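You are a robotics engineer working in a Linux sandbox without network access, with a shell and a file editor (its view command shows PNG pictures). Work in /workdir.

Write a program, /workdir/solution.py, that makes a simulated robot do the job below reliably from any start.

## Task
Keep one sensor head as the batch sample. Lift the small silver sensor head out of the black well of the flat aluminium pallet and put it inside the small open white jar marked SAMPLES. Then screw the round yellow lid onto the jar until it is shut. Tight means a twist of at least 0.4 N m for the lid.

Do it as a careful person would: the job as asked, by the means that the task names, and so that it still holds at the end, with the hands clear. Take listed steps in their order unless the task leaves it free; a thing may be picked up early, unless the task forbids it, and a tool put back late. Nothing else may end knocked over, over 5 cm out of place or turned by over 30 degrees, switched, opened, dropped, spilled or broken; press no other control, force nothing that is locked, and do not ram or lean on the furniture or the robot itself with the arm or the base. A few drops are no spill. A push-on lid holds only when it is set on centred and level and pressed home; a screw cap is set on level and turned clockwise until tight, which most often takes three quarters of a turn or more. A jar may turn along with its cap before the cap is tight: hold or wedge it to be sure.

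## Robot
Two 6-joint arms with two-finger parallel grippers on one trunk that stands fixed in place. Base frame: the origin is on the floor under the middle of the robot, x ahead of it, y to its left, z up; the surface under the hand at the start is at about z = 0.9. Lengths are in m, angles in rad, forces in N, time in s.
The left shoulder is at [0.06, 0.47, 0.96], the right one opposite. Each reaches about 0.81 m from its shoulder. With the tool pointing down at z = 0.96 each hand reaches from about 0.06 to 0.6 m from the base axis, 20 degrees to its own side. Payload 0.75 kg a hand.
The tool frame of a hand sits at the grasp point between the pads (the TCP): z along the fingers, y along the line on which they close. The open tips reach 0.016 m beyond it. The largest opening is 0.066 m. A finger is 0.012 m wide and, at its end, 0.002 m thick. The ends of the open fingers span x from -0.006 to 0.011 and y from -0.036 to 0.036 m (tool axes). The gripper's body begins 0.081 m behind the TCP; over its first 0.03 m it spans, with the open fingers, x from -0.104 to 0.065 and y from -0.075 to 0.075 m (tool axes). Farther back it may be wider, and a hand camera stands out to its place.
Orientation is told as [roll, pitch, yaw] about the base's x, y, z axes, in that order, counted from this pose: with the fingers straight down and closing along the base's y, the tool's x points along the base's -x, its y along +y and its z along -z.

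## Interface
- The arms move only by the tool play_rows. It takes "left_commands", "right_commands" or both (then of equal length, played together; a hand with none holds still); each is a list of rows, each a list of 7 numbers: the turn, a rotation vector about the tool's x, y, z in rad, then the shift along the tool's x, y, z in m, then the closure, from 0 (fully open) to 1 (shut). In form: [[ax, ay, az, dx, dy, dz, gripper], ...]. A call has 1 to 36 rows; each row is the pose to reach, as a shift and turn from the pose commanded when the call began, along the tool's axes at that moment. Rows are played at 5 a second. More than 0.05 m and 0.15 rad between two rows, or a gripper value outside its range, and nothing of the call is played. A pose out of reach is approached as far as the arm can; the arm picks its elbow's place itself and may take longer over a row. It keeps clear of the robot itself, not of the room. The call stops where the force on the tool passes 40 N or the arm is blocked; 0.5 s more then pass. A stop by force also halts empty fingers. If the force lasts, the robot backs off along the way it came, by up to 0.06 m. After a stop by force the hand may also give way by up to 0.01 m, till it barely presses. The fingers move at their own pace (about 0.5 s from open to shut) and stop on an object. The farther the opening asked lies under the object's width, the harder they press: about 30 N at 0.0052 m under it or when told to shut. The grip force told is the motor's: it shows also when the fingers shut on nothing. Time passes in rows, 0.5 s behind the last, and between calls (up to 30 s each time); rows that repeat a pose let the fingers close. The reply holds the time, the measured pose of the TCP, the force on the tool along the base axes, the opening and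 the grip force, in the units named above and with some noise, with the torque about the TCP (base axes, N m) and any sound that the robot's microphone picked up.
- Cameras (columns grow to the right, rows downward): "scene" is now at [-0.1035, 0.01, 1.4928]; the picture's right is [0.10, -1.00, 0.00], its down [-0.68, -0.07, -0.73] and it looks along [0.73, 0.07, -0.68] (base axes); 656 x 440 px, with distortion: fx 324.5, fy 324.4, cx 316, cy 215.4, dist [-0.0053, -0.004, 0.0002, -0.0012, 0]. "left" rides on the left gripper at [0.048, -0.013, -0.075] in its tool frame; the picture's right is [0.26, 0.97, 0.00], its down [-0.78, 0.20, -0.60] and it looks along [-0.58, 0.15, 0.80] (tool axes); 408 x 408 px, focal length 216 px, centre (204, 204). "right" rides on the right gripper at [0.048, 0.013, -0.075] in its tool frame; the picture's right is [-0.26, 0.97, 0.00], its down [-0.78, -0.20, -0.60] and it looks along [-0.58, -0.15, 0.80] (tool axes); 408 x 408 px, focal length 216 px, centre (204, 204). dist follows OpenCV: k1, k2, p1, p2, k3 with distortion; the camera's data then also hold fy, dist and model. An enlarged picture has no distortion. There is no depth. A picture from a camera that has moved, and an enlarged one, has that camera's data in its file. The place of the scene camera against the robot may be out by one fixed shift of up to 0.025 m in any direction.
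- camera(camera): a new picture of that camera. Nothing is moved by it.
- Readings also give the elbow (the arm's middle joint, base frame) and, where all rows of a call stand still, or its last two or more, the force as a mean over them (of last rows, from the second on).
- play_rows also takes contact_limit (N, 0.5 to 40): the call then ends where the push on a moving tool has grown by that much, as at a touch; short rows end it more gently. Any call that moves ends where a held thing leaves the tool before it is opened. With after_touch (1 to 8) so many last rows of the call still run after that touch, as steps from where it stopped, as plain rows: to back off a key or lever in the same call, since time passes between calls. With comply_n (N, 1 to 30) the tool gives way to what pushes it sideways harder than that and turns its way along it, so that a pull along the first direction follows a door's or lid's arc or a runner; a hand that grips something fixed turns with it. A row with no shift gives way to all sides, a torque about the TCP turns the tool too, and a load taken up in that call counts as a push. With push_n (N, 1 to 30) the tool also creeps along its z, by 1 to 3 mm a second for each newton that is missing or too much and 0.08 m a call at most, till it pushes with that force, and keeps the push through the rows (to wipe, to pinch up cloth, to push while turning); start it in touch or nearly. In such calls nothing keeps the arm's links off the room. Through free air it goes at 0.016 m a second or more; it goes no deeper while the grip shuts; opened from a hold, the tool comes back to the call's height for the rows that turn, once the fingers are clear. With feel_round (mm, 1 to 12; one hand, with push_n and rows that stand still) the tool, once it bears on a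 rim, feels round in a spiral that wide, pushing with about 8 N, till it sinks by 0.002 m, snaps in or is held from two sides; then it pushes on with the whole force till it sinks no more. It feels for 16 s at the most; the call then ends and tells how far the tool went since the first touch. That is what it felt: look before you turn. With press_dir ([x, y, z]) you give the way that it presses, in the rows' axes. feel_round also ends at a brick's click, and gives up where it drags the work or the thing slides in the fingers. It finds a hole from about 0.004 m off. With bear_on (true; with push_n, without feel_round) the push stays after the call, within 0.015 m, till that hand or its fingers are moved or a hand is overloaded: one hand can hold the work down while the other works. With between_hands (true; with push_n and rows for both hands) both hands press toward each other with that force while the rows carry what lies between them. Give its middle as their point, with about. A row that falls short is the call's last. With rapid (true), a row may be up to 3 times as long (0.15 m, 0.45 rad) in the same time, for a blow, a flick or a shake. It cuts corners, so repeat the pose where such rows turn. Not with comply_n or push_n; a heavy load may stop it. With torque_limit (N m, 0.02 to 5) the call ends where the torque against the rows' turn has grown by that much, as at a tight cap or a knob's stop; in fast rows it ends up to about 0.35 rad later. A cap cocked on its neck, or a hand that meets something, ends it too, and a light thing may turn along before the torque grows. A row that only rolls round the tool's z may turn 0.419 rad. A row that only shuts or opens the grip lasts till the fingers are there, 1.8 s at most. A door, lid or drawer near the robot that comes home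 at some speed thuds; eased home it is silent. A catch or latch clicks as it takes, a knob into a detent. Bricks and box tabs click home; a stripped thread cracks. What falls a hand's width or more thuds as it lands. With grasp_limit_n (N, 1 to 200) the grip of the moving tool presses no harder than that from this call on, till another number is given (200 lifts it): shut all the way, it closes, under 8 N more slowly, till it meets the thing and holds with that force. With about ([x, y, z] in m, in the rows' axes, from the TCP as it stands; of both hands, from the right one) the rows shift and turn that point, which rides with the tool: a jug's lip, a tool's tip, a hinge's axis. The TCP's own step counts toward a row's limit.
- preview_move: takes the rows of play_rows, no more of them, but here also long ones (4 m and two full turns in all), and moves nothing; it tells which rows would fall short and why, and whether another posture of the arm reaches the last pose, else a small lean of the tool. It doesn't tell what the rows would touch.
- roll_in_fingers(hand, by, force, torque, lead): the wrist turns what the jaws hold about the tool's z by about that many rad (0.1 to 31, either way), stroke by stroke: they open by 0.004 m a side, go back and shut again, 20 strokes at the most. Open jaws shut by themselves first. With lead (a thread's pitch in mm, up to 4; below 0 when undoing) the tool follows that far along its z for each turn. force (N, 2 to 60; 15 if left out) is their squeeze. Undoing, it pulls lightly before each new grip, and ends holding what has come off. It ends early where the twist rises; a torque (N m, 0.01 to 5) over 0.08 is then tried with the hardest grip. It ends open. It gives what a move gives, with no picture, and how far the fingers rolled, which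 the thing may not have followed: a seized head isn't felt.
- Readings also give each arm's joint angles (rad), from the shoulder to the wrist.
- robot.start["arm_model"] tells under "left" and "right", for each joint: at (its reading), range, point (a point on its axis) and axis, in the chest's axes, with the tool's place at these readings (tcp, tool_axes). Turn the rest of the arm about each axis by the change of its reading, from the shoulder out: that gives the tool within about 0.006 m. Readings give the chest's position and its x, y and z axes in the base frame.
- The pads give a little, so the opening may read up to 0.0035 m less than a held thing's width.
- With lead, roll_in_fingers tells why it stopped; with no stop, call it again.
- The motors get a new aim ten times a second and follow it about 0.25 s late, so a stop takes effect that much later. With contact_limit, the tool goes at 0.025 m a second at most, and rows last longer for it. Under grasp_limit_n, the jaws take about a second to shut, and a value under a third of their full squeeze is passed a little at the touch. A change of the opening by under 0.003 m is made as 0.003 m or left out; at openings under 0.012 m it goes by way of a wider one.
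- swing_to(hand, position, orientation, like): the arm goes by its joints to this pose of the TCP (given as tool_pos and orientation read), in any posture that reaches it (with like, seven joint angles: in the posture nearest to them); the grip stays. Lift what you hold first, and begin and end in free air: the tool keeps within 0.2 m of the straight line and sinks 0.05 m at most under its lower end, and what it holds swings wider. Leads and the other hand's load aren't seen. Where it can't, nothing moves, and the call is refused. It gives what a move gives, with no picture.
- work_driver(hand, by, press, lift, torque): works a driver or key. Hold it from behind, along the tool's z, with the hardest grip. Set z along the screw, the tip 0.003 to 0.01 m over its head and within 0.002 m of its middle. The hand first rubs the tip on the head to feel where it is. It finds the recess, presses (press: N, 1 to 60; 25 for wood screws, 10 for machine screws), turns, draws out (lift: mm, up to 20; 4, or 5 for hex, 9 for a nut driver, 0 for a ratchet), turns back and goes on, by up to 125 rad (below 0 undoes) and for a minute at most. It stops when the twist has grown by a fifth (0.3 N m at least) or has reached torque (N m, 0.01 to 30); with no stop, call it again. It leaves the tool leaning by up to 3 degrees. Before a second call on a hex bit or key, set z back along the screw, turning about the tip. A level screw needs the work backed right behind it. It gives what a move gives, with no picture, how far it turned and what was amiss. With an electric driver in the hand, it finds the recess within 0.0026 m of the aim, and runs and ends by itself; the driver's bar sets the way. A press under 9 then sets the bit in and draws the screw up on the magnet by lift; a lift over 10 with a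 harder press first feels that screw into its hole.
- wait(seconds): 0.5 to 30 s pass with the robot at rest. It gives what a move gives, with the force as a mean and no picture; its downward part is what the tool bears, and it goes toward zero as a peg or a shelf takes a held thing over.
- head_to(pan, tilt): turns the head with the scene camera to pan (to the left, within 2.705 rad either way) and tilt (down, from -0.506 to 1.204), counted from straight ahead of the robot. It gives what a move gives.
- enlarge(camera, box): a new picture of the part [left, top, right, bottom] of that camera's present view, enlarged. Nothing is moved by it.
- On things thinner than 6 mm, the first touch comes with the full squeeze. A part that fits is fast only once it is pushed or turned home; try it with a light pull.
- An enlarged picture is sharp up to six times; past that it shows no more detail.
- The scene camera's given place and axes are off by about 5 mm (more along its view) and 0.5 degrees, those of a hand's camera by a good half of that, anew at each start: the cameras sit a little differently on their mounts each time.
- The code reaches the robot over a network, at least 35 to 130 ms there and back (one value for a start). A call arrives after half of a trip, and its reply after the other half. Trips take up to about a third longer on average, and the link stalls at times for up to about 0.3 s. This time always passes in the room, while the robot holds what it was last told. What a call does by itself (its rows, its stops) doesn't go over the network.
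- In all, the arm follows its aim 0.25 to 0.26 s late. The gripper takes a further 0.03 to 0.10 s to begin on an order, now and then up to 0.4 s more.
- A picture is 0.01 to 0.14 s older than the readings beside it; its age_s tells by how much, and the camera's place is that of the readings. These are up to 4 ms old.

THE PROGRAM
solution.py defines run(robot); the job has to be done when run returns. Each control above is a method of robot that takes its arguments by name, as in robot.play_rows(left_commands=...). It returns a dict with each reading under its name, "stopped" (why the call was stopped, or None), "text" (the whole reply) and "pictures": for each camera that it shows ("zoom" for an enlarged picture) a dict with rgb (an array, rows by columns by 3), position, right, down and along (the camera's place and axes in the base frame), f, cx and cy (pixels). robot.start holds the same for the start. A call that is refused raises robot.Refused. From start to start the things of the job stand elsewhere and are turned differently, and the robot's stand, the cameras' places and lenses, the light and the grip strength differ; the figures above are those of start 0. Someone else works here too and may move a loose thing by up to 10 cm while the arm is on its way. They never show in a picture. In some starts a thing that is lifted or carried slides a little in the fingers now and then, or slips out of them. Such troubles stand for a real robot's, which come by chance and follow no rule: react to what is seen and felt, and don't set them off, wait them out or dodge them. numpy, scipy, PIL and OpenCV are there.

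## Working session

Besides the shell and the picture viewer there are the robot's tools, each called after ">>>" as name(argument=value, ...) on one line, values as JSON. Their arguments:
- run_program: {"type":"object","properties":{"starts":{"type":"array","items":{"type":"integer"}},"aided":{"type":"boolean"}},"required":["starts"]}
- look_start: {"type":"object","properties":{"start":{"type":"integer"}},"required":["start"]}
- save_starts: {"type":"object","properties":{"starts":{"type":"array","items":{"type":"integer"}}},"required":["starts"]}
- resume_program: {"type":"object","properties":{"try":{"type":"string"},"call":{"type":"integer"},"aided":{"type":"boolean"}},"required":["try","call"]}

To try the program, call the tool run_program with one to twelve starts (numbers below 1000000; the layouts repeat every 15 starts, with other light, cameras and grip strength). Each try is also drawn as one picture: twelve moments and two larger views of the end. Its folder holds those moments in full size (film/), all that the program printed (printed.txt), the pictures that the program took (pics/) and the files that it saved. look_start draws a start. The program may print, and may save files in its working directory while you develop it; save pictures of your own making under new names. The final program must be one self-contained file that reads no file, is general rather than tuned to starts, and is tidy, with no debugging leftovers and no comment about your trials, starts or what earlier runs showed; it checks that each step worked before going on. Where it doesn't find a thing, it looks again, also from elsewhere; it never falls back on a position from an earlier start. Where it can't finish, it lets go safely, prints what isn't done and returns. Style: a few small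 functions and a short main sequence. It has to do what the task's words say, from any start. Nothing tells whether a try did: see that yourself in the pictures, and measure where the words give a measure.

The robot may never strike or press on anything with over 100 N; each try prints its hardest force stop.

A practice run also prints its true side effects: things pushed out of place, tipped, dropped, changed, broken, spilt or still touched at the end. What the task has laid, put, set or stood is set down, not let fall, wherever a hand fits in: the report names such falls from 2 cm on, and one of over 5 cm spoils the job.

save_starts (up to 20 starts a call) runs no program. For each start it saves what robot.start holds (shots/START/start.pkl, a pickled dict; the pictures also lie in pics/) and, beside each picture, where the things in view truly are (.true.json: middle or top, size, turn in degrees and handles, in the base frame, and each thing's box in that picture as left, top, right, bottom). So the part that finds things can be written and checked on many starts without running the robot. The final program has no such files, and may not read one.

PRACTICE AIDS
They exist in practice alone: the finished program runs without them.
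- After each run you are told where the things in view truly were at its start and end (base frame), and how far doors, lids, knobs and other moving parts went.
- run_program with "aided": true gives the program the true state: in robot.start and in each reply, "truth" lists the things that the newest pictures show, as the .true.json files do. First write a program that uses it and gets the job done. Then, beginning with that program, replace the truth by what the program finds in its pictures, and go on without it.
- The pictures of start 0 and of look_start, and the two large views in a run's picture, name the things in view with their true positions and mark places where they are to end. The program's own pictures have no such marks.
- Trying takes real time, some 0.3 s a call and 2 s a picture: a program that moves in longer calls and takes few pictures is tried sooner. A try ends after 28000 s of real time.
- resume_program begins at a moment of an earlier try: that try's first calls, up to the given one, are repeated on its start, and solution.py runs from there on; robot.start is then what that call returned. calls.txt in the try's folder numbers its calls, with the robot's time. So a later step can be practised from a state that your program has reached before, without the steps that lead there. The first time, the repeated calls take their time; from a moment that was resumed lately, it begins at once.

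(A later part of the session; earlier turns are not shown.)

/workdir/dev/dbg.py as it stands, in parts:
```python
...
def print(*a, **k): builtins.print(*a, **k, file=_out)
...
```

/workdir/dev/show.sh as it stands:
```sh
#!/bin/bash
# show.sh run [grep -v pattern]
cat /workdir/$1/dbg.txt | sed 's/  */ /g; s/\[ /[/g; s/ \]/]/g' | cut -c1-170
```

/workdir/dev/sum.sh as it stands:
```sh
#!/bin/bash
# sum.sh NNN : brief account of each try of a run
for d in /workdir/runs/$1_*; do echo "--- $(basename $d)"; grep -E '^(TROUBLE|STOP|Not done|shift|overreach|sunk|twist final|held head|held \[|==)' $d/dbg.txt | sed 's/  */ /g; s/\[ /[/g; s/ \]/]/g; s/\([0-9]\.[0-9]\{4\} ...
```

```bash
cd /workdir; dev/sum.sh 019; for s in 6 3 16 24; do echo "-- $s"; grep -E "twist|again|TRUE (lid|sample)" runs/019_start$s/dbg.txt | sed "s/'centre': //; s/'foot_top_z.*//; s/TRUE //; s/'//g; s/  */ /g; s/twist //; s/lag //; s/array//g" | paste -sd'|' | cut -c1-1700; done
```

```text
--- 019_start16
== bag_head 9|or jar 0.0260|shift jar [-0.03 0.03 0.] left|held head [0.0014 -0.0003 -0.0026]|== start_lid 76|ol jar -0.0104|ol lid -0.0410|held [0.0004 0.0007 0.007] [-0.0109 -0.0024 -0.9999]|sunk 0.0059|== tighten_lid 116|ol shut jar -0.0053|twist final 0.66 lag 0.044|== return_jar 168|shift shut jar [0.0295 -0.03 -0.] left
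--- 019_start24
== bag_head 9|or jar 0.0170|shift jar [0. 0.11 0.] left|held head [0.0014 -0.0006 -0.0026]|== start_lid 86|ol jar -0.0392|ol lid 0.0041|shift lid [-0.005 0.025 0.] left|held [0.0018 -0.0001 0.0092] [-0.0235 -0.0466 -0.9986]|sunk 0.0059|== tighten_lid 165|ol shut jar -0.0356|twist final 0.48 lag 0.039|== return_jar 217|shift shut jar [-0.0001 -0.1097 -0.] left
--- 019_start3
== bag_head 9|or jar 0.0119|shift jar [-0.06 -0.015 0.] left|held head [0.0028 -0. -0.0019]|== start_lid 81|ol jar -0.0152|ol lid -0.0727|held [-0. -0. 0.0079] [0.0024 -0.0021 -1.]|sunk 0.0067|== tighten_lid 122|ol shut jar -0.0081|twist final 0.74 lag 0.053|== return_jar 179|shift shut jar [0.0597 0.0142 -0.] left
--- 019_start6
== bag_head 10|or jar 0.0849|shift jar [0. 0.115 0.] right|held head [-0.0006 -0.0007 -0.0038]|== start_lid 79|ol jar -0.0013|ol lid -0.0013|held [-0.0018 -0.0001 0.0063] [-0.0043 0.0052 -1.]|sunk -0.0000|TROUBLE: the lid doesn't go onto the neck|== start_lid 135|ol jar -0.0065|held [-0.0018 -0.0001 0.0064] [0.007 0.0053 -1.]|sunk 0.0031|TROUBLE: the lid doesn't go onto the neck|== start_lid 162|ol jar -0.0058|held [-0.0016 -0.0002 0.0062] [0.0942 -0.0034 -0.9955]|TROUBLE: the lid has slid in the fingers|== start_lid 181|ol jar -0.0057|ol lid -0.0022|held [0.0005 -0. 0.0045] [-0.0013 -0.0016 -1.]|sunk 0.0067|== tighten_lid 246|ol shut jar -0.0070|twist final 0.70 lag 0.046|== return_jar 310|shift shut jar [0.0001 -0.1142 -0.] right
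-- 6
 sample jar {[0.325, 0.016, 0.924], yaw: 30.0, tilt: 0, |again (([-0. , 0.0001, -0. ]), ([ 0.0012, 0.0008, -1. ]))|again None|again None| lid {[0.327, 0.016, 0.954], yaw: -17.0, tilt: 1, | sample jar {[0.325, 0.016, 0.924], yaw: 30.0, tilt: 1, | lid {[0.327, 0.015, 0.954], yaw: -17.0, tilt: 1, | sample jar {[0.325, 0.016, 0.924], yaw: 30.0, tilt: 1, |again (([0.0001, 0. , 0. ]), ([ 0.0079, 0. , -1. ]))|again (([-0. , 0.0001, -0.0001]), ([ 0.011 , 0.0028, -0.9999]))| lid {[0.326, 0.014, 0.952], yaw: -17.0, tilt: 4, | sample jar {[0.325, 0.016, 0.924], yaw: 29.0, tilt: 1, | lid {[0.326, 0.014, 0.952], yaw: -17.0, tilt: 4, | sample jar {[0.325, 0.016, 0.924], yaw: 29.0, tilt: 1, | lid {[0.409, 0.051, 0.906], yaw: -90.0, tilt: 0, | sample jar {[0.325, 0.015, 0.924], yaw: 29.0, tilt: 0, |again (([ 0.0001, -0. , -0.0001]), ([-0.0028, 0.0001, -1. ]))|again (([ 0. , 0.0001, -0.0001]), ([ 0.0036, -0.0014, -1. ]))|again (([ 0.0001, -0. , -0.0001]), ([-0. , -0.0017, -1. ]))|again (([-0. , -0.0001, -0.0001]), ([-0.0004, -0.0026, -1. ]))|again (([ 0.0001, 0.0001, -0.0002]), ([ 0.0037, -0.0025, -1. ]))| lid {[0.325, 0.014, 0.948], yaw: -15.0, tilt: 0, | sample jar {[0.325, 0.014, 0.924], yaw: 29.0, tilt: 0, | lid {[0.326, 0.015, 0.947], yaw: 162.0, tilt: 0, | sample jar {[0.326, 0.015, 0.924], yaw: -12.0, tilt: 0, | lid {[0.325, 0.034, 0.953], yaw: 162.0, tilt: 29, | sample jar {[0.323, 0.023, 0.933], yaw: -13.0, tilt: 29, |0.34 0.04 0.011|0.48 -0.02 0.006|0.62 0.07 0.010|0.76 -0.00 0.004|0.90 0.01 0.006|0.14 0.02 0.008|0.28 -0.00 0.001|0.42 0.14 0.013|0.56 0.07 0.009|0.70 0.02 0.001|0.84 0.02 0.006|0.98 0.06 0.010|0.14 0.05 0.008|0.28 0.25 0.020|0.35 0.43 0.028|0.42 0.44 0.031|0.49 0.
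-- 3
 sample jar {[0.373, 0.058, 0.924], yaw: 90.0, tilt: 0, |again (([ 0. , 0. , -0.0001]), ([ 0.0093, -0. , -1. ]))|again (([-0. , -0. , -0.0002]), ([ 0.0083, -0.0006, -1. ]))| lid {[0.372, 0.056, 0.948], yaw: -50.0, tilt: 0, | sample jar {[0.372, 0.056, 0.924], yaw: 91.0, tilt: 0, | lid {[0.373, 0.055, 0.947], yaw: 127.0, tilt: 0, | sample jar {[0.373, 0.055, 0.924], yaw: 84.0, tilt: 0, | lid {[0.376, 0.077, 0.954], yaw: 130.0, tilt: 28, | sample jar {[0.373, 0.067, 0.934], yaw: 85.0, tilt: 28, |0.34 0.06 0.006|0.48 0.02 0.006|0.62 0.05 -0.001|0.76 0.10 0.010|0.90 0.04 0.004|0.14 0.08 0.007|0.28 0.02 0.007|0.42 0.02 0.007|0.56 0.23 0.018|0.63 0.41 0.028|0.70 0.50 0.032|final 0.74 0.053| lid {[0.375, 0.077, 0.953], yaw: 37.0, tilt: 29, | sample jar {[0.373, 0.067, 0.934], yaw: 85.0, tilt: 29, | lid {[0.429, 0.066, 0.946], yaw: 40.0, tilt: 0, | sample jar {[0.429, 0.066, 0.924], yaw: 83.0, tilt: 0, 
-- 16
 sample jar {[0.349, 0.035, 0.924], yaw: 18.0, tilt: 0, |again (([ 0.0004, 0.0005, -0.0001]), ([-0.0075, -0.0079, -0.9999]))|again (([ 0.0004, 0.0004, -0.0001]), ([-0.0051, -0.003 , -1. ]))| lid {[0.35, 0.033, 0.948], yaw: -34.0, tilt: 1, | sample jar {[0.35, 0.033, 0.924], yaw: 19.0, tilt: 1, | lid {[0.35, 0.032, 0.947], yaw: 143.0, tilt: 0, | sample jar {[0.35, 0.032, 0.924], yaw: 11.0, tilt: 0, | lid {[0.354, 0.057, 0.958], yaw: 146.0, tilt: 28, | sample jar {[0.352, 0.046, 0.938], yaw: 9.0, tilt: 28, |0.34 0.01 0.009|0.48 0.06 0.008|0.62 0.16 0.011|0.76 0.12 0.005|0.90 0.14 0.006|0.14 0.17 0.004|0.28 0.05 0.003|0.42 0.19 0.011|0.56 0.30 0.020|0.63 0.23 0.022|0.70 0.44 0.032|0.77 0.46 0.037|final 0.66 0.044| lid {[0.354, 0.058, 0.959], yaw: 52.0, tilt: 27, | sample jar {[0.353, 0.048, 0.94], yaw: 7.0, tilt: 27, | lid {[0.381, 0.002, 0.946], yaw: 55.0, tilt: 0, | sample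 jar {[0.381, 0.002, 0.924], yaw: 8.0, tilt: 0, 
-- 24
 sample jar {[0.324, 0.1, 0.924], yaw: -69.0, tilt: 0, |again (([ 0.0002, 0.0003, -0. ]), ([-0.0278, -0.0206, -0.9994]))|again None| lid {[0.311, 0.11, 0.948], yaw: 36.0, tilt: 0, | sample jar {[0.311, 0.11, 0.924], yaw: -62.0, tilt: 0, | lid {[0.309, 0.111, 0.947], yaw: -147.0, tilt: 0, | sample jar {[0.309, 0.111, 0.924], yaw: -73.0, tilt: 0, | lid {[0.317, 0.139, 0.963], yaw: -149.0, tilt: 27, | sample jar {[0.318, 0.128, 0.943], yaw: -68.0, tilt: 27, |0.34 0.06 0.001|0.48 0.19 0.008|0.62 -0.01 0.004|0.76 0.05 0.002|0.90 0.10 0.007|0.14 0.13 0.010|0.28 0.13 0.012|0.42 0.10 0.009|0.56 0.18 0.018|0.70 0.37 0.025|0.77 0.58 0.039|final 0.48 0.039| lid {[0.316, 0.139, 0.963], yaw: 128.0, tilt: 27, | sample jar {[0.317, 0.129, 0.943], yaw: -70.0, tilt: 27, | lid {[0.306, -0.003, 0.946], yaw: 123.0, tilt: 0, | sample jar {[0.306, -0.003, 0.924], yaw: -74.0, tilt: 0, 
```

```bash
cd /workdir; dev/show.sh runs/019_start24 | grep -vE 'score|shares|twist' | awk '/== start_lid/,/== tighten/' | cut -c1-150; grep survey runs/019_start24/dbg.txt
```

```text
== start_lid 86
 mv r t=103 to [0.28 -0.38 1.13] err [-5.8 -3.2 7.4] rot [12. -30. 2.] way [-1 -1 -1 -1 1 -1] lead [0 -17 -15 0 3 2] el 1.70 Fz -7.3 w 0.0661
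 mv l t=108 to [0.3057 0.1767 1.0145] err [-0.2 0.2 -1.1] rot [-5. -1. 6.] way [1 1 1 1 -1 1] lead [0 3 -5 3 2 5] el 1.99 Fz 6.4 w 0.0658
sight left jar [0.3275 0.1058 0.9412] axis [0.0054 0.0057 1.] rel [0.022 -0.0711 -0.0722]
overreach left jar -0.0392
 mv l t=110 to [0.3573 0.1196 0.979] err [0.7 2.1 -1.4] rot [5. 11. 3.] way [1 1 -1 1 -1 1] lead [6 -1 -13 0 -9 6] el 1.78 Fz -1.5 w 0.0658
sight left lid [0.4093 0.055 0.9046] axis [-0.0061 -0.0032 1.] rel [0.0513 -0.0667 -0.073]
overreach left lid 0.0041
shift lid [-0.005 0.025 0.] left
 mv l t=111 to [0.3812 0.1322 0.9716] err [3.3 0.7 -0.9] rot [4. 1. 7.] way [-1 1 -1 -1 -1 1] lead [-1 -8 -5 0 -11 0] el 1.77 Fz -1.4 w 0.0658
sight left lid [0.4087 0.0545 0.9046] axis [0.0045 0.0023 1.] rel [0.0242 -0.0784 -0.0661]
 mv l t=112 to [0.3845 0.1329 0.9826] err [-0.7 1.7 -7.8] rot [14. 15. 2.] way [0 -1 -1 -1 1 1] lead [0 -35 -9 3 2 -3] el 1.75 Fz -8.2 w 0.0658
 mv l t=113 to [0.3805 0.1316 0.9716] err [2.2 -2.1 1.5] rot [-0. -10. -8.] way [1 -1 1 1 -1 -1] lead [5 -40 6 3 -11 0] el 1.76 Fz 1.2 w 0.0658
sight left lid [0.409 0.055 0.9044] axis [-0.001 0.0004 1.] rel [0.0263 -0.0745 -0.0687]
 mv l t=115 to [0.406 0.0633 0.953] err [-3.6 0.2 1.2] rot [-2. -1. -7.] way [1 1 -1 -1 1 1] lead [1 2 -22 -1 6 3] el 1.52 Fz -3.0 w 0.0658
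 mv l t=116 to [0.406 0.0633 0.953] err [0.1 -1.1 -0.3] rot [-2. -1. -2.] way [-1 1 -1 -1 1 1] lead [-2 0 -20 -3 8 4] el 1.51 Fz -2.7 w 0.0658
sight left lid [0.4117 0.0543 0.9055] axis [-0.0064 -0.0352 0.9994] rel [0.0056 -0.0079 -0.0472]
 mv l t=118 to [0.4087 0.0626 0.9282] err [0.1 0.5 -3.6] rot [1. 1. 2.] way [1 1 1 -1 -1 1] lead [1 -4 0 -3 -2 5] el 1.53 Fz 5.3 w 0.0658
 mv l t=119 to [0.4087 0.0626 0.9282] err [0.4 -1.7 2.] rot [7. -0. 2.] way [0 -1 -1 0 1 0] lead [-3 -44 -4 9 -7 -10] el 1.50 Fz -7.3 w 0.0658
 mv l t=120 to [0.4087 0.0626 0.9282] err [-1.1 -1.2 0.4] rot [-0. -2. 1.] way [-1 -1 1 1 -1 -1] lead [-7 -43 0 7 0 -7] el 1.52 Fz -1.9 w 0.0658
 mv l t=121 to [0.4087 0.0626 0.9282] err [0.2 0.3 0.7] rot [-2. -1. 1.] way [-1 0 0 1 1 -1] lead [-6 -41 -2 6 -4 -6] el 1.52 Fz -0.6 w 0.0658
sight left lid [0.4115 0.0555 0.905] axis [-0.0061 0.0127 0.9999] rel [0.0026 -0.0074 -0.0239]
 mv l t=122 to [0.4085 0.0638 0.9097] err [2.2 1.3 2.3] rot [2. 3. 6.] way [-1 1 1 1 -1 -1] lead [-1 -3 8 10 -11 -12] el 1.56 Fz 7.1 w 0.0658
 mv l t=123 to [0.4085 0.0638 0.9097] err [1.4 0.4 -0.8] rot [-7. -1. 3.] way [1 0 1 1 -1 -1] lead [5 -4 4 1 -2 -5] el 1.57 Fz 7.8 w 0.0658
 mv l t=124 to [0.4085 0.0638 0.9097] err [1.3 0.5 -0.9] rot [-5. 1. 7.] way [1 0 -1 -1 1 1] lead [9 -5 -7 -9 3 6] el 1.57 Fz 1.0 w 0.0658
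 mv l t=125 to [0.4085 0.0638 0.9097] err [1.2 0.5 -0.8] rot [-1. 1. 5.] way [1 0 -1 -1 1 0] lead [11 -7 -7 -10 5 4] el 1.57 Fz 1.0 w 0.0655
 mv l t=128 to [0.4055 0.0624 0.9168] err [-1.8 1.4 -3.1] rot [8. 11. 2.] way [0 -1 -1 0 1 1] lead [0 -46 -10 1 -1 0] el 1.57 Fz -10.4 w 0.0427
 mv l t=129 to [0.4005 0.0874 0.9168] err [-1. -0.5 1.8] rot [4. 3. -3.] way [-1 -1 1 1 -1 -1] lead [-3 -45 10 6 -14 -9] el 1.66 Fz -1.5 w 0.0427
 mv l t=130 to [0.3995 0.0869 0.9128] err [2.3 0.8 3.7] rot [-14. -5. 9.] way [0 1 1 1 -1 -1] lead [2 5 5 -4 -4 -5] el 1.68 Fz 9.5 w 0.0427
 mv l t=131 to [0.3995 0.0869 0.9128] err [-2.8 -1. -3.4] rot [13. -2. -10.] way [1 1 -1 -1 1 1] lead [3 0 -11 4 -2 -5] el 1.67 Fz 0.5 w 0.0427
 mv l t=133 to [0.3995 0.0869 0.9128] err [0.8 1.6 0.7] rot [9. -7. -8.] way [-1 -1 -1 1 0 -1] lead [-2 -43 -9 8 -8 -3] el 1.67 Fz -9.9 w 0.0427
 mv l t=134 to [0.3995 0.0869 0.9106] err [-0.2 1.6 -1.7] rot [2. 7. 2.] way [0 1 1 1 -1 0] lead [1 -1 2 5 -7 -1] el 1.68 Fz 8.8 w 0.0427
 mv l t=135 to [0.3995 0.0869 0.9077] err [0.2 1.1 1.2] rot [-1. 4. 3.] way [1 1 0 0 -1 -1] lead [5 3 2 3 -9 -4] el 1.68 Fz 11.8 w 0.0427
 mv l t=136 to [0.3995 0.0869 0.9048] err [0.2 1.2 4.2] rot [-6. 2. 4.] way [1 1 1 0 -1 -1] lead [6 10 4 -2 -10 -3] el 1.69 Fz 15.7 w 0.0427
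 mv l t=139 to [0.4063 0.0914 0.9593] err [-0.8 1.2 -1.3] rot [-5. -1. -1.] way [-1 -1 -1 -1 1 1] lead [0 -39 -22 -4 9 4] el 1.60 Fz -9.3 w 0.0655
 mv l t=140 to [0.4055 0.0926 0.983] err [0.9 -1.2 0.7] rot [3. 3. -4.] way [0 -1 -1 -1 1 1] lead [0 -46 -8 -4 -3 5] el 1.53 Fz -8.9 w 0.0655
 mv l t=142 to [0.3754 0.1564 0.972] err [-2.5 -0.5 2.6] rot [-2. -3. -1.] way [-1 -1 1 1 -1 -1] lead [-5 -36 2 11 -6 -9] el 1.86 Fz 1.7 w 0.0655
sight left lid [0.4014 0.0791 0.9044] axis [0.0144 0.0219 0.9997] rel [0.0285 -0.0768 -0.0702]
 mv l t=147 to [0.4122 0.0911 1.0044] err [0.5 0.7 -4.7] rot [4. 2. -8.] way [1 1 -1 -1 1 -1] lead [3 0 -23 -2 8 0] el 0.76 Fz -7.5 w 0.0655
sight left lid [0.4075 0.0848 0.9125] axis [-0.0113 0.0011 0.9999] rel [-0.0052 -0.007 -0.0872]
 mv l t=149 to [0.4079 0.0847 0.9645] err [-0.5 -0.5 -4.1] rot [5. 3. -3.] way [1 -1 1 -1 -1 1] lead [2 -42 -2 -2 -2 6] el 0.91 Fz 5.0 w 0.0655
sight left lid [0.4069 0.0848 0.9113] axis [-0.008 -0.0036 1.] rel [-0.0005 0.0006 -0.0491]
 mv l t=150 to [0.4074 0.0846 0.9373] err [-0.9 0.4 -0.9] rot [2. 2. 7.] way [1 -1 1 -1 -1 1] lead [1 -41 -7 -2 0 -1] el 1.00 Fz 2.4 w 0.0655
sight left lid [0.4067 0.0848 0.9112] axis [-0.0065 -0.0023 1.] rel [0.0002 -0.0002 -0.0252]
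 mv l t=152 to [0.4072 0.0846 0.9187] err [1.5 -0.1 -0.2] rot [2. 2. 3.] way [1 1 1 -1 -1 -1] lead [3 -8 5 -2 -8 -1] el 1.03 Fz 6.6 w 0.0655
 mv l t=153 to [0.4072 0.0846 0.9187] err [-0.3 0.4 -3.2] rot [1. -1. -2.] way [1 -1 1 0 -1 0] lead [3 -41 -5 0 2 0] el 1.06 Fz 1.8 w 0.0655
 mv l t=154 to [0.4072 0.0846 0.9187] err [-1.8 -2.7 1.7] rot [-6. 7. -0.] way [0 0 -1 1 1 0] lead [0 -43 -13 2 0 -1] el 1.03 Fz -7.3 w 0.0655
 mv l t=155 to [0.4072 0.0846 0.9187] err [2.2 1.1 2.2] rot [-1. 0. 3.] way [-1 -1 1 -1 -1 0] lead [0 -41 3 -3 -5 1] el 1.04 Fz 1.6 w 0.0655
 mv l t=158 to [0.4094 0.0862 0.9892] err [0.9 -0.6 -2.1] rot [2. -1. 2.] way [0 1 -1 0 1 -1] lead [-1 -13 -11 1 3 -3] el 0.82 Fz -8.0 w 0.0427
 mv l t=163 to [0.3177 0.1394 1.0412] err [-0.4 -0.2 0.5] rot [-1. -1. -4.] way [1 -1 1 1 1 1] lead [1 -40 3 2 3 1] el 1.32 Fz 3.8 w 0.0427
sight left jar [0.3188 0.1204 0.9481] axis [0.0145 -0.0203 0.9997] rel [0.0015 -0.0188 -0.0936]
 mv l t=166 to [0.309 0.154 0.9981] err [0.3 -0.4 2.2] rot [-1. -2. -1.] way [-1 -1 1 0 -1 1] lead [-1 -39 9 3 -10 2] el 1.50 Fz 3.6 w 0.0427
sight left jar [0.3181 0.1208 0.9483] axis [0.0004 0.0034 1.] rel [0.0088 -0.0328 -0.052]
held [0.0018 -0.0001 0.0092] [-0.0235 -0.0466 -0.9986]
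 mv l t=168 to [0.3179 0.1228 0.9815] err [0.8 0.1 3.3] rot [-8. -10. -1.] way [1 1 -1 1 -1 1] lead [1 -4 -13 6 -4 3] el 1.40 Fz -3.9 w 0.0427
 mv l t=169 to [0.3179 0.1228 0.9815] err [-0.2 -1.2 0.5] rot [-5. -3. -2.] way [0 1 -1 1 1 0] lead [0 -2 -13 5 8 3] el 1.40 Fz -1.0 w 0.0427
again (array([0.0002, 0.0003, -0.]), array([-0.0278, -0.0206, -0.9994]))
off [-0. -0.0016 0.0251]
 mv l t=170 to [0.3177 0.1231 0.9739] err [-1.7 0.9 -3.3] rot [3. 9. 1.] way [-1 1 1 0 -1 0] lead [0 -4 0 0 -1 2] el 1.43 Fz 4.5 w 0.0427
 mv l t=171 to [0.3177 0.1231 0.9739] err [0.2 0.9 0.1] rot [6. 3. 2.] way [0 -1 -1 -1 1 0] lead [1 -41 -9 -2 0 1] el 1.42 Fz -9.0 w 0.0427
 mv l t=172 to [0.3177 0.1231 0.9739] err [0.2 0.9 0.4] rot [5. 3. 2.] way [1 -1 1 0 -1 0] lead [3 -43 3 -2 -8 0] el 1.42 Fz -0.1 w 0.0427
 mv l t=173 to [0.3177 0.1231 0.9739] err [0.6 -0.4 -0.2] rot [-5. -5. 1.] way [1 -1 1 0 -1 0] lead [3 -41 -1 -1 0 -1] el 1.43 Fz 2.3 w 0.0427
again None
off [0.0005 -0.0005 0.017]
 mv l t=175 to [0.3178 0.1232 0.9707] err [-1.2 -1.4 -0.4] rot [0. 4. -4.] way [0 1 1 1 -1 -1] lead [0 -7 3 2 -3 -2] el 1.43 Fz -0.6 w 0.0427
 mv l t=176 to [0.3178 0.1232 0.9677] err [-0.6 -0.7 0.7] rot [2. 2. -1.] way [-1 -1 1 -1 -1 1] lead [-2 -43 5 -3 -6 2] el 1.43 Fz 2.8 w 0.0427
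 mv l t=177 to [0.3178 0.1232 0.9647] err [-0.5 -0.3 2.5] rot [1. 1. -1.] way [-1 0 1 0 -1 0] lead [-2 -42 6 -3 -10 2] el 1.44 Fz 2.6 w 0.0427
 mv l t=178 to [0.3178 0.1232 0.9617] err [-0.2 -0. 1.7] rot [5. -0. 0.] way [-1 1 1 0 -1 0] lead [-2 -4 6 0 -10 0] el 1.44 Fz 7.6 w 0.0427
 mv l t=179 to [0.3178 0.1232 0.9587] err [-0.1 -0.7 4.2] rot [2. -1. 0.] way [-1 1 1 1 -1 -1] lead [-2 -3 12 7 -15 -5] el 1.45 Fz 17.7 w 0.0427
 mv l t=180 to [0.3178 0.1232 0.9557] err [0.1 -1. 7.1] rot [-5. -5. 0.] way [-1 1 1 1 -1 -1] lead [-2 3 13 6 -15 -5] el 1.45 Fz 19.4 w 0.0427
sunk 0.0059
 TRUE lid {'centre': [0.311, 0.11, 0.948], 'yaw': 36.0, 'tilt': 0, 'foot_top_z': [0.942, 0.954]}
 TRUE sample jar {'centre': [0.311, 0.11, 0.924], 'yaw': -62.0, 'tilt': 0, 'foot_top_z': [0.9, 0.948]}
 mv l t=186 to [0.3166 0.1205 0.962] err [0. -0.1 -0.9] rot [2. 2. -2.] way [0 0 -1 0 1 0] lead [-3 3 -8 -1 -1 -5] el 1.46 Fz 0.8 w 0.0427
 mv l t=190 to [0.3171 0.1212 0.9927] err [-0.1 0.2 -2.6] rot [6. 6. 2.] way [0 -1 -1 0 1 -1] lead [-1 -47 -9 -1 -2 -5] el 1.37 Fz -8.6 w 0.0658
 TRUE lid {'centre': [0.309, 0.111, 0.947], 'yaw': -147.0, 'tilt': 0, 'foot_top_z': [0.941, 0.953]}
 TRUE sample jar {'centre': [0.309, 0.111, 0.924], 'yaw': -73.0, 'tilt': 0, 'foot_top_z': [0.9, 0.948]}
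== tighten_lid 165
survey sensor head [ 0.441 -0.192  0.926]
survey lid [0.381 0.041 0.912]
survey jar [ 0.292 -0.02   0.948]
```

```bash
cd /workdir; dev/show.sh runs/019_start6 | grep -vE 'score|twist' | awk '/== start_lid 79/,/== start_lid 162/' | cut -c1-150 | tail -62
```

```text
again None
off [0.0026 -0.0018 0.0164]
 mv l t=126 to [0.3224 0.0052 0.9694] err [-1.4 1.5 -4.9] rot [7. 6. -1.] way [1 -1 1 1 -1 1] lead [5 -54 2 2 -2 0] el 0.94 Fz 4.0 w 0.0425
 mv l t=126 to [0.3224 0.0052 0.9694] err [-0.2 -1.1 4.4] rot [-8. -2. -4.] way [0 0 -1 -1 1 0] lead [5 -51 -6 -1 -1 4] el 0.92 Fz -7.9 w 0.0425
 mv l t=128 to [0.3224 0.0052 0.9694] err [-1.5 -1.1 -0.2] rot [-2. 3. -4.] way [0 1 1 -1 -1 1] lead [2 -12 4 -4 -2 2] el 0.93 Fz -1.3 w 0.0425
 mv l t=129 to [0.3224 0.0052 0.9694] err [-1.2 0.9 -3.6] rot [6. 4. 0.] way [-1 0 1 -1 0 1] lead [-4 -13 -7 -4 2 1] el 0.94 Fz 5.3 w 0.0425
jar shares [0. 0. 0.31]
held shares [np.float64(0.3111111111111111), np.float64(0.14444444444444443)]
again None
off [-0.0002 -0.0006 0.0126]
 mv l t=130 to [0.3214 0.0068 0.9631] err [1.5 -0.7 4.4] rot [-9. -8. 0.] way [0 -1 1 0 -1 0] lead [-3 -49 -1 -1 -1 1] el 0.96 Fz 4.6 w 0.0425
 mv l t=131 to [0.3214 0.0068 0.9604] err [1.7 -0.8 5.1] rot [-10. -6. 0.] way [0 1 1 1 -1 0] lead [-1 -8 2 2 -3 3] el 0.96 Fz 6.2 w 0.0425
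 mv l t=132 to [0.3214 0.0068 0.9577] err [1.4 -1.1 7.7] rot [-12. -7. 1.] way [1 1 1 0 -1 1] lead [6 -6 8 2 -9 1] el 0.97 Fz 16.2 w 0.0425
 mv l t=133 to [0.3214 0.0068 0.955] err [1.2 -1.2 10.3] rot [-17. -10. 1.] way [1 1 1 0 -1 0] lead [6 0 5 2 -6 0] el 0.98 Fz 18.3 w 0.0425
sunk -0.0000
 TRUE lid {'centre': [0.327, 0.016, 0.954], 'yaw': -17.0, 'tilt': 1, 'foot_top_z': [0.947, 0.96]}
 TRUE sample jar {'centre': [0.325, 0.016, 0.924], 'yaw': 30.0, 'tilt': 1, 'foot_top_z': [0.899, 0.949]}
TROUBLE: the lid doesn't go onto the neck
 TRUE lid {'centre': [0.327, 0.015, 0.954], 'yaw': -17.0, 'tilt': 1, 'foot_top_z': [0.947, 0.96]}
 TRUE sample jar {'centre': [0.325, 0.016, 0.924], 'yaw': 30.0, 'tilt': 1, 'foot_top_z': [0.899, 0.949]}
 TRUE sensor head {'centre': [0.324, 0.013, 0.909], 'yaw': -99.0, 'tilt': 1, 'foot_top_z': [0.904, 0.914]}
== start_lid 135
 mv l t=135 to [0.3226 0.0056 0.9908] err [-1.6 0.4 -1.8] rot [3. 5. -2.] way [0 1 -1 0 1 0] lead [5 -11 -14 0 1 1] el 0.89 Fz -7.5 w 0.0425
 mv l t=137 to [0.3128 0.0882 1.0158] err [-0.1 -1. 10.2] rot [-13. -12. -1.] way [-1 -1 1 1 -1 -1] lead [-6 -40 5 5 -9 -7] el 1.79 Fz 2.6 w 0.0425
jar shares [1. 0.42 0.57]
sight left jar [0.3329 0.014 0.9518] axis [0.0458 0.0185 0.9988] rel [0.0202 -0.0732 -0.0742]
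overreach left jar -0.0065
 mv l t=141 to [0.3263 0.0484 1.0518] err [-0.3 -0.3 3.] rot [-6. -7. -6.] way [1 1 -1 -1 1 1] lead [3 -5 -13 -2 3 5] el 0.86 Fz -10.3 w 0.0425
jar shares [0.22 0.02 0.24]
jar shares [1. 0. 0.68]
sight left jar [0.3278 0.0076 0.9487] axis [-0.0426 -0.0197 0.9989] rel [0.0018 -0.0405 -0.1061]
 mv l t=143 to [0.3212 0.042 0.9987] err [1.1 0.6 -4.7] rot [3. 5. 1.] way [1 -1 1 -1 -1 1] lead [7 -45 -3 -4 -2 8] el 1.08 Fz 4.5 w 0.0425
jar shares [1. 0. 0.54]
sight left jar [0.3261 0.0076 0.9487] axis [-0.0017 0.0007 1.] rel [0.0038 -0.035 -0.0453]
held shares [np.float64(0.4666666666666667), np.float64(0.2777777777777778)]
held [-0.0018 -0.0001 0.0064] [0.007 0.0053 -1.]
 mv l t=146 to [0.3264 0.0057 0.9791] err [-0.6 -1.9 -0.8] rot [2. -1. 3.] way [1 1 -1 -1 1 1] lead [3 -13 -3 -2 -1 2] el 0.87 Fz 5.2 w 0.0425
 mv l t=147 to [0.3264 0.0057 0.9791] err [1.8 -0.1 -1.] rot [1. 2. 5.] way [-1 -1 1 1 -1 -1] lead [-2 -51 6 5 -5 -9] el 0.87 Fz 1.1 w 0.0425
 mv l t=148 to [0.3264 0.0057 0.9791] err [-1. 0.2 -0.1] rot [3. 2. -8.] way [1 -1 1 0 -1 -1] lead [2 -51 6 4 -9 -2] el 0.88 Fz 4.9 w 0.0425
jar shares [0. 0.29 0.4]
held shares [np.float64(0.4666666666666667), np.float64(0.24444444444444444)]
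again (array([0.0001, 0. , 0.]), array([0.0079, 0. , -1.]))
off [0.0035 0.0013 0.024]
 mv l t=149 to [0.3219 0.0046 0.972] err [-0.3 -0.2 -0.] rot [-4. -1. 1.] way [1 -1 1 0 -1 1] lead [2 -48 -1 3 -2 0] el 0.92 Fz 3.8 w 0.0425
jar shares [0. 0.09 0.33]
held shares [np.float64(0.4666666666666667), np.float64(0.17777777777777778)]
again (array([-0. , 0.0001, -0.0001]), array([0.011 , 0.0028, -0.9999]))
off [0.0002 -0.0006 0.0169]
 mv l t=150 to [0.3214 0.005 0.969] err [-0.1 0.2 -0.3] rot [-4. -1. 1.] way [0 0 1 0 -1 0] lead [2 -43 -10 3 6 -1] el 0.94 Fz 4.3 w 0.0425
 mv l t=151 to [0.3214 0.005 0.966] err [0.4 -1.4 3.2] rot [-9. -2. 1.] way [0 1 0 0 -1 0] lead [2 -12 -2 0 -3 -1] el 0.93 Fz -2.5 w 0.0425
 mv l t=152 to [0.3214 0.005 0.9631] err [0.4 -1. 1.8] rot [-6. -2. 1.] way [0 1 1 -1 -1 0] lead [2 -13 5 -3 -2 -2] el 0.94 Fz 5.5 w 0.0425
 mv l t=153 to [0.3214 0.005 0.9601] err [0.4 -1.1 4.4] rot [-10. -5. -1.] way [0 0 1 -1 -1 0] lead [2 -7 4 -2 -1 -2] el 0.95 Fz 16.1 w 0.0425
 mv l t=154 to [0.3214 0.005 0.9571] err [0.3 -1.1 7.4] rot [-12. -6. -1.] way [0 1 1 0 -1 0] lead [2 -5 10 -3 -7 -1] el 0.96 Fz 15.9 w 0.0425
 mv l t=155 to [0.3214 0.005 0.9541] err [0.2 -1.3 10.] rot [-18. -9. 0.] way [0 1 1 0 -1 0] lead [1 2 6 -4 -3 -2] el 0.97 Fz 18.0 w 0.0425
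sunk 0.0031
 TRUE lid {'centre': [0.326, 0.014, 0.952], 'yaw': -17.0, 'tilt': 4, 'foot_top_z': [0.945, 0.96]}
 TRUE sample jar {'centre': [0.325, 0.016, 0.924], 'yaw': 29.0, 'tilt': 1, 'foot_top_z': [0.899, 0.949]}
TROUBLE: the lid doesn't go onto the neck
 TRUE lid {'centre': [0.326, 0.014, 0.952], 'yaw': -17.0, 'tilt': 4, 'foot_top_z': [0.945, 0.96]}
 TRUE sample jar {'centre': [0.325, 0.016, 0.924], 'yaw': 29.0, 'tilt': 1, 'foot_top_z': [0.899, 0.949]}
 TRUE sensor head {'centre': [0.324, 0.013, 0.909], 'yaw': -99.0, 'tilt': 1, 'foot_top_z': [0.904, 0.914]}
== start_lid 162
```

```bash
cd /workdir; dev/show.sh runs/019_start6 | grep -vE 'shares|twist' | awk '/shift jar/,/== start_lid 79/' | cut -c1-140 | sed -n '14,48p'; python - <<'EOF'
import pickle
log=pickle.load(open('/workdir/runs/019_start6/log.pkl','rb'))
last=None
for i,(n,kw,r) in enumerate(log):
    for t in r.get('truth') or []:
        if t['name']=='conveyor pallet' and t['centre']!=last: last=t['centre']; print(i,r['t'],last)
EOF
```

```text
 mv r t=24 to [0.316 -0.0956 0.9275] err [-0.8 -0.4 -1.7] rot [-2. 2. -5.] way [-1 -1 1 1 -1 -1] lead [-2 -37 2 4 -3 -4] el 1.99 Fz -3.3 w 0
 mv r t=27 to [0.3162 -0.0975 0.9337] err [-1.7 0.6 -1.] rot [1. 6. -2.] way [-1 -1 -1 -1 1 -1] lead [-5 -38 -10 8 0 -7] el 1.99 Fz -10.1 w 
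 mv r t=29 to [0.3162 0.0175 0.9337] err [-0.1 -0.8 -2.2] rot [-4. 4. 5.] way [1 1 -1 -1 1 1] lead [2 -6 -11 1 -3 0] el 1.57 Fz -1.8 w 0.049
 mv r t=30 to [0.3161 0.0167 0.9297] err [-0.1 0.1 0.1] rot [-2. -1. 4.] way [1 0 1 -1 -1 1] lead [2 -7 5 1 -7 4] el 1.57 Fz 6.0 w 0.0493
 mv r t=31 to [0.3161 0.0167 0.9271] err [-0.2 -0.2 -0.5] rot [-0. 1. -5.] way [0 1 1 1 -1 1] lead [1 -6 3 7 -5 -5] el 1.58 Fz 6.1 w 0.0493
 mv r t=32 to [0.3161 0.0167 0.9244] err [0.3 0.9 2.] rot [8. -3. -2.] way [0 1 1 1 -1 -1] lead [0 -3 4 2 0 -8] el 1.59 Fz 9.5 w 0.0493
 mv r t=35 to [0.3157 0.0177 0.9747] err [0.3 0. -5.6] rot [-4. 7. 2.] way [0 -1 -1 -1 1 1] lead [2 -47 -14 -9 1 13] el 1.49 Fz -10.0 w 0.06
 mv r t=36 to [0.316 0.0177 0.9909] err [-0.5 -1.7 0.1] rot [2. -0. -0.] way [0 -1 -1 -1 1 1] lead [3 -40 -25 -11 7 16] el 1.46 Fz -10.4 w 0
 mv r t=38 to [0.3075 -0.0543 1.0158] err [-0.8 -0.9 -2.4] rot [-8. 3. 4.] way [-1 -1 1 1 1 -1] lead [-5 -42 2 5 3 -5] el 1.68 Fz 1.8 w 0.06
jar score 1.0
sight right jar [0.3205 0.0243 0.9481] axis [-0.0033 -0.0154 0.9999] rel [0.0138 0.0795 -0.0653]
 mv r t=41 to [0.4114 -0.2774 0.993] err [-1.1 -0.5 2.8] rot [7. -12. -2.] way [-1 -1 1 1 -1 -1] lead [-4 -29 -6 -1 1 1] el 2.08 Fz 2.2 w 0.
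head score 0.93 [0.0066 0.0291 0.01]
head score 0.86 [-0.0009 0.0012 0.]
sight right sensor head [0.4667 -0.1817 0.9101] axis [-0. -1. 0.] rel [0.0564 0.0962 -0.0857]
 mv r t=46 to [0.4667 -0.2604 0.981] err [3.1 -0.8 4.5] rot [-5. -15. -7.] way [-1 1 -1 1 1 -1] lead [-4 -1 -16 9 6 -8] el 1.63 Fz -4.4 w 0.
head score 0.95 [-0.0024 -0.0066 0.]
sight right sensor head [0.4643 -0.1883 0.9101] axis [-0. -1. 0.] rel [-0.0055 0.0729 -0.0754]
 mv r t=48 to [0.4643 -0.1967 0.9592] err [-0.6 -2.3 -3.6] rot [-8. 10. -6.] way [1 1 -1 -1 -1 1] lead [4 -4 -21 -6 0 8] el 1.60 Fz -1.5 w 0
head score 0.63 [0.0018 0.0012 0.]
sight right sensor head [0.4661 -0.1871 0.9101] axis [-0. -1. 0.] rel [0.0024 0.0119 -0.0455]
 mv r t=49 to [0.4661 -0.1955 0.9332] err [-0.3 1.3 2.1] rot [6. -5. 7.] way [1 1 1 1 -1 -1] lead [3 -1 -5 3 -1 0] el 1.63 Fz 7.9 w 0.036
 mv r t=50 to [0.4661 -0.1955 0.9332] err [-0.1 -0.5 0.1] rot [-7. -3. 0.] way [0 1 0 -1 -1 1] lead [1 0 -5 3 0 2] el 1.63 Fz 4.7 w 0.036
head score 0.58 [-0.0009 0.0005 0.]
sight right sensor head [0.4652 -0.1866 0.9101] axis [0.0872 -0.9962 0.] rel [-0.0008 0.0094 -0.0232]
 mv r t=52 to [0.4652 -0.195 0.9222] err [1.9 1.1 4.5] rot [4. -2. -3.] way [0 1 1 1 -1 -1] lead [2 2 8 4 -9 -7] el 1.63 Fz 12.3 w 0.0362
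 mv r t=53 to [0.4652 -0.195 0.9222] err [2. 0.9 4.2] rot [12. -2. -11.] way [0 1 1 0 -1 -1] lead [5 5 13 -7 -9 -9] el 1.64 Fz 18.2 w 0.0362
 mv r t=54 to [0.4652 -0.195 0.9222] err [1.7 0.8 4.2] rot [15. -4. -12.] way [1 1 1 -1 0 -1] lead [7 11 13 -13 -6 -8] el 1.65 Fz 17.9 w 0.0
 mv r t=55 to [0.4652 -0.195 0.9222] err [1.2 0.8 4.] rot [15. -1. -15.] way [1 1 0 -1 1 1] lead [11 18 12 -29 10 -1] el 1.65 Fz 16.2 w 0.03
 mv r t=56 to [0.4652 -0.195 0.9237] err [1.7 1.3 2.9] rot [2. -6. 4.] way [1 1 -1 -1 1 0] lead [10 17 -10 -13 5 -1] el 1.63 Fz 8.1 w 0.036
 mv r t=60 to [0.4649 -0.191 0.9901] err [-1.7 -1.8 -6.9] rot [-15. 6. 17.] way [0 -1 -1 -1 1 1] lead [2 -37 -27 -5 6 12] el 1.51 Fz -10.1 w
 mv r t=62 to [0.3094 -0.0571 1.015] err [-2.3 -0.8 -5.7] rot [-9. 8. 0.] way [1 -1 1 -1 -1 1] lead [8 -40 2 -5 -7 8] el 1.71 Fz 3.8 w 0.012
jar score 1.0
sight right jar [0.3206 0.0241 0.9479] axis [0.0008 0.0012 1.] rel [0.0135 0.082 -0.0614]
 mv r t=64 to [0.3129 -0.0325 0.9794] err [-0.2 4.5 -7.3] rot [-9. 0. 5.] way [1 1 -1 -1 -1 1] lead [0 -5 -17 2 -1 4] el 1.63 Fz -1.5 w 0.01
0 0.0 [0.47, -0.19, 0.912]
60 57.3 [0.477, -0.188, 0.912]
```

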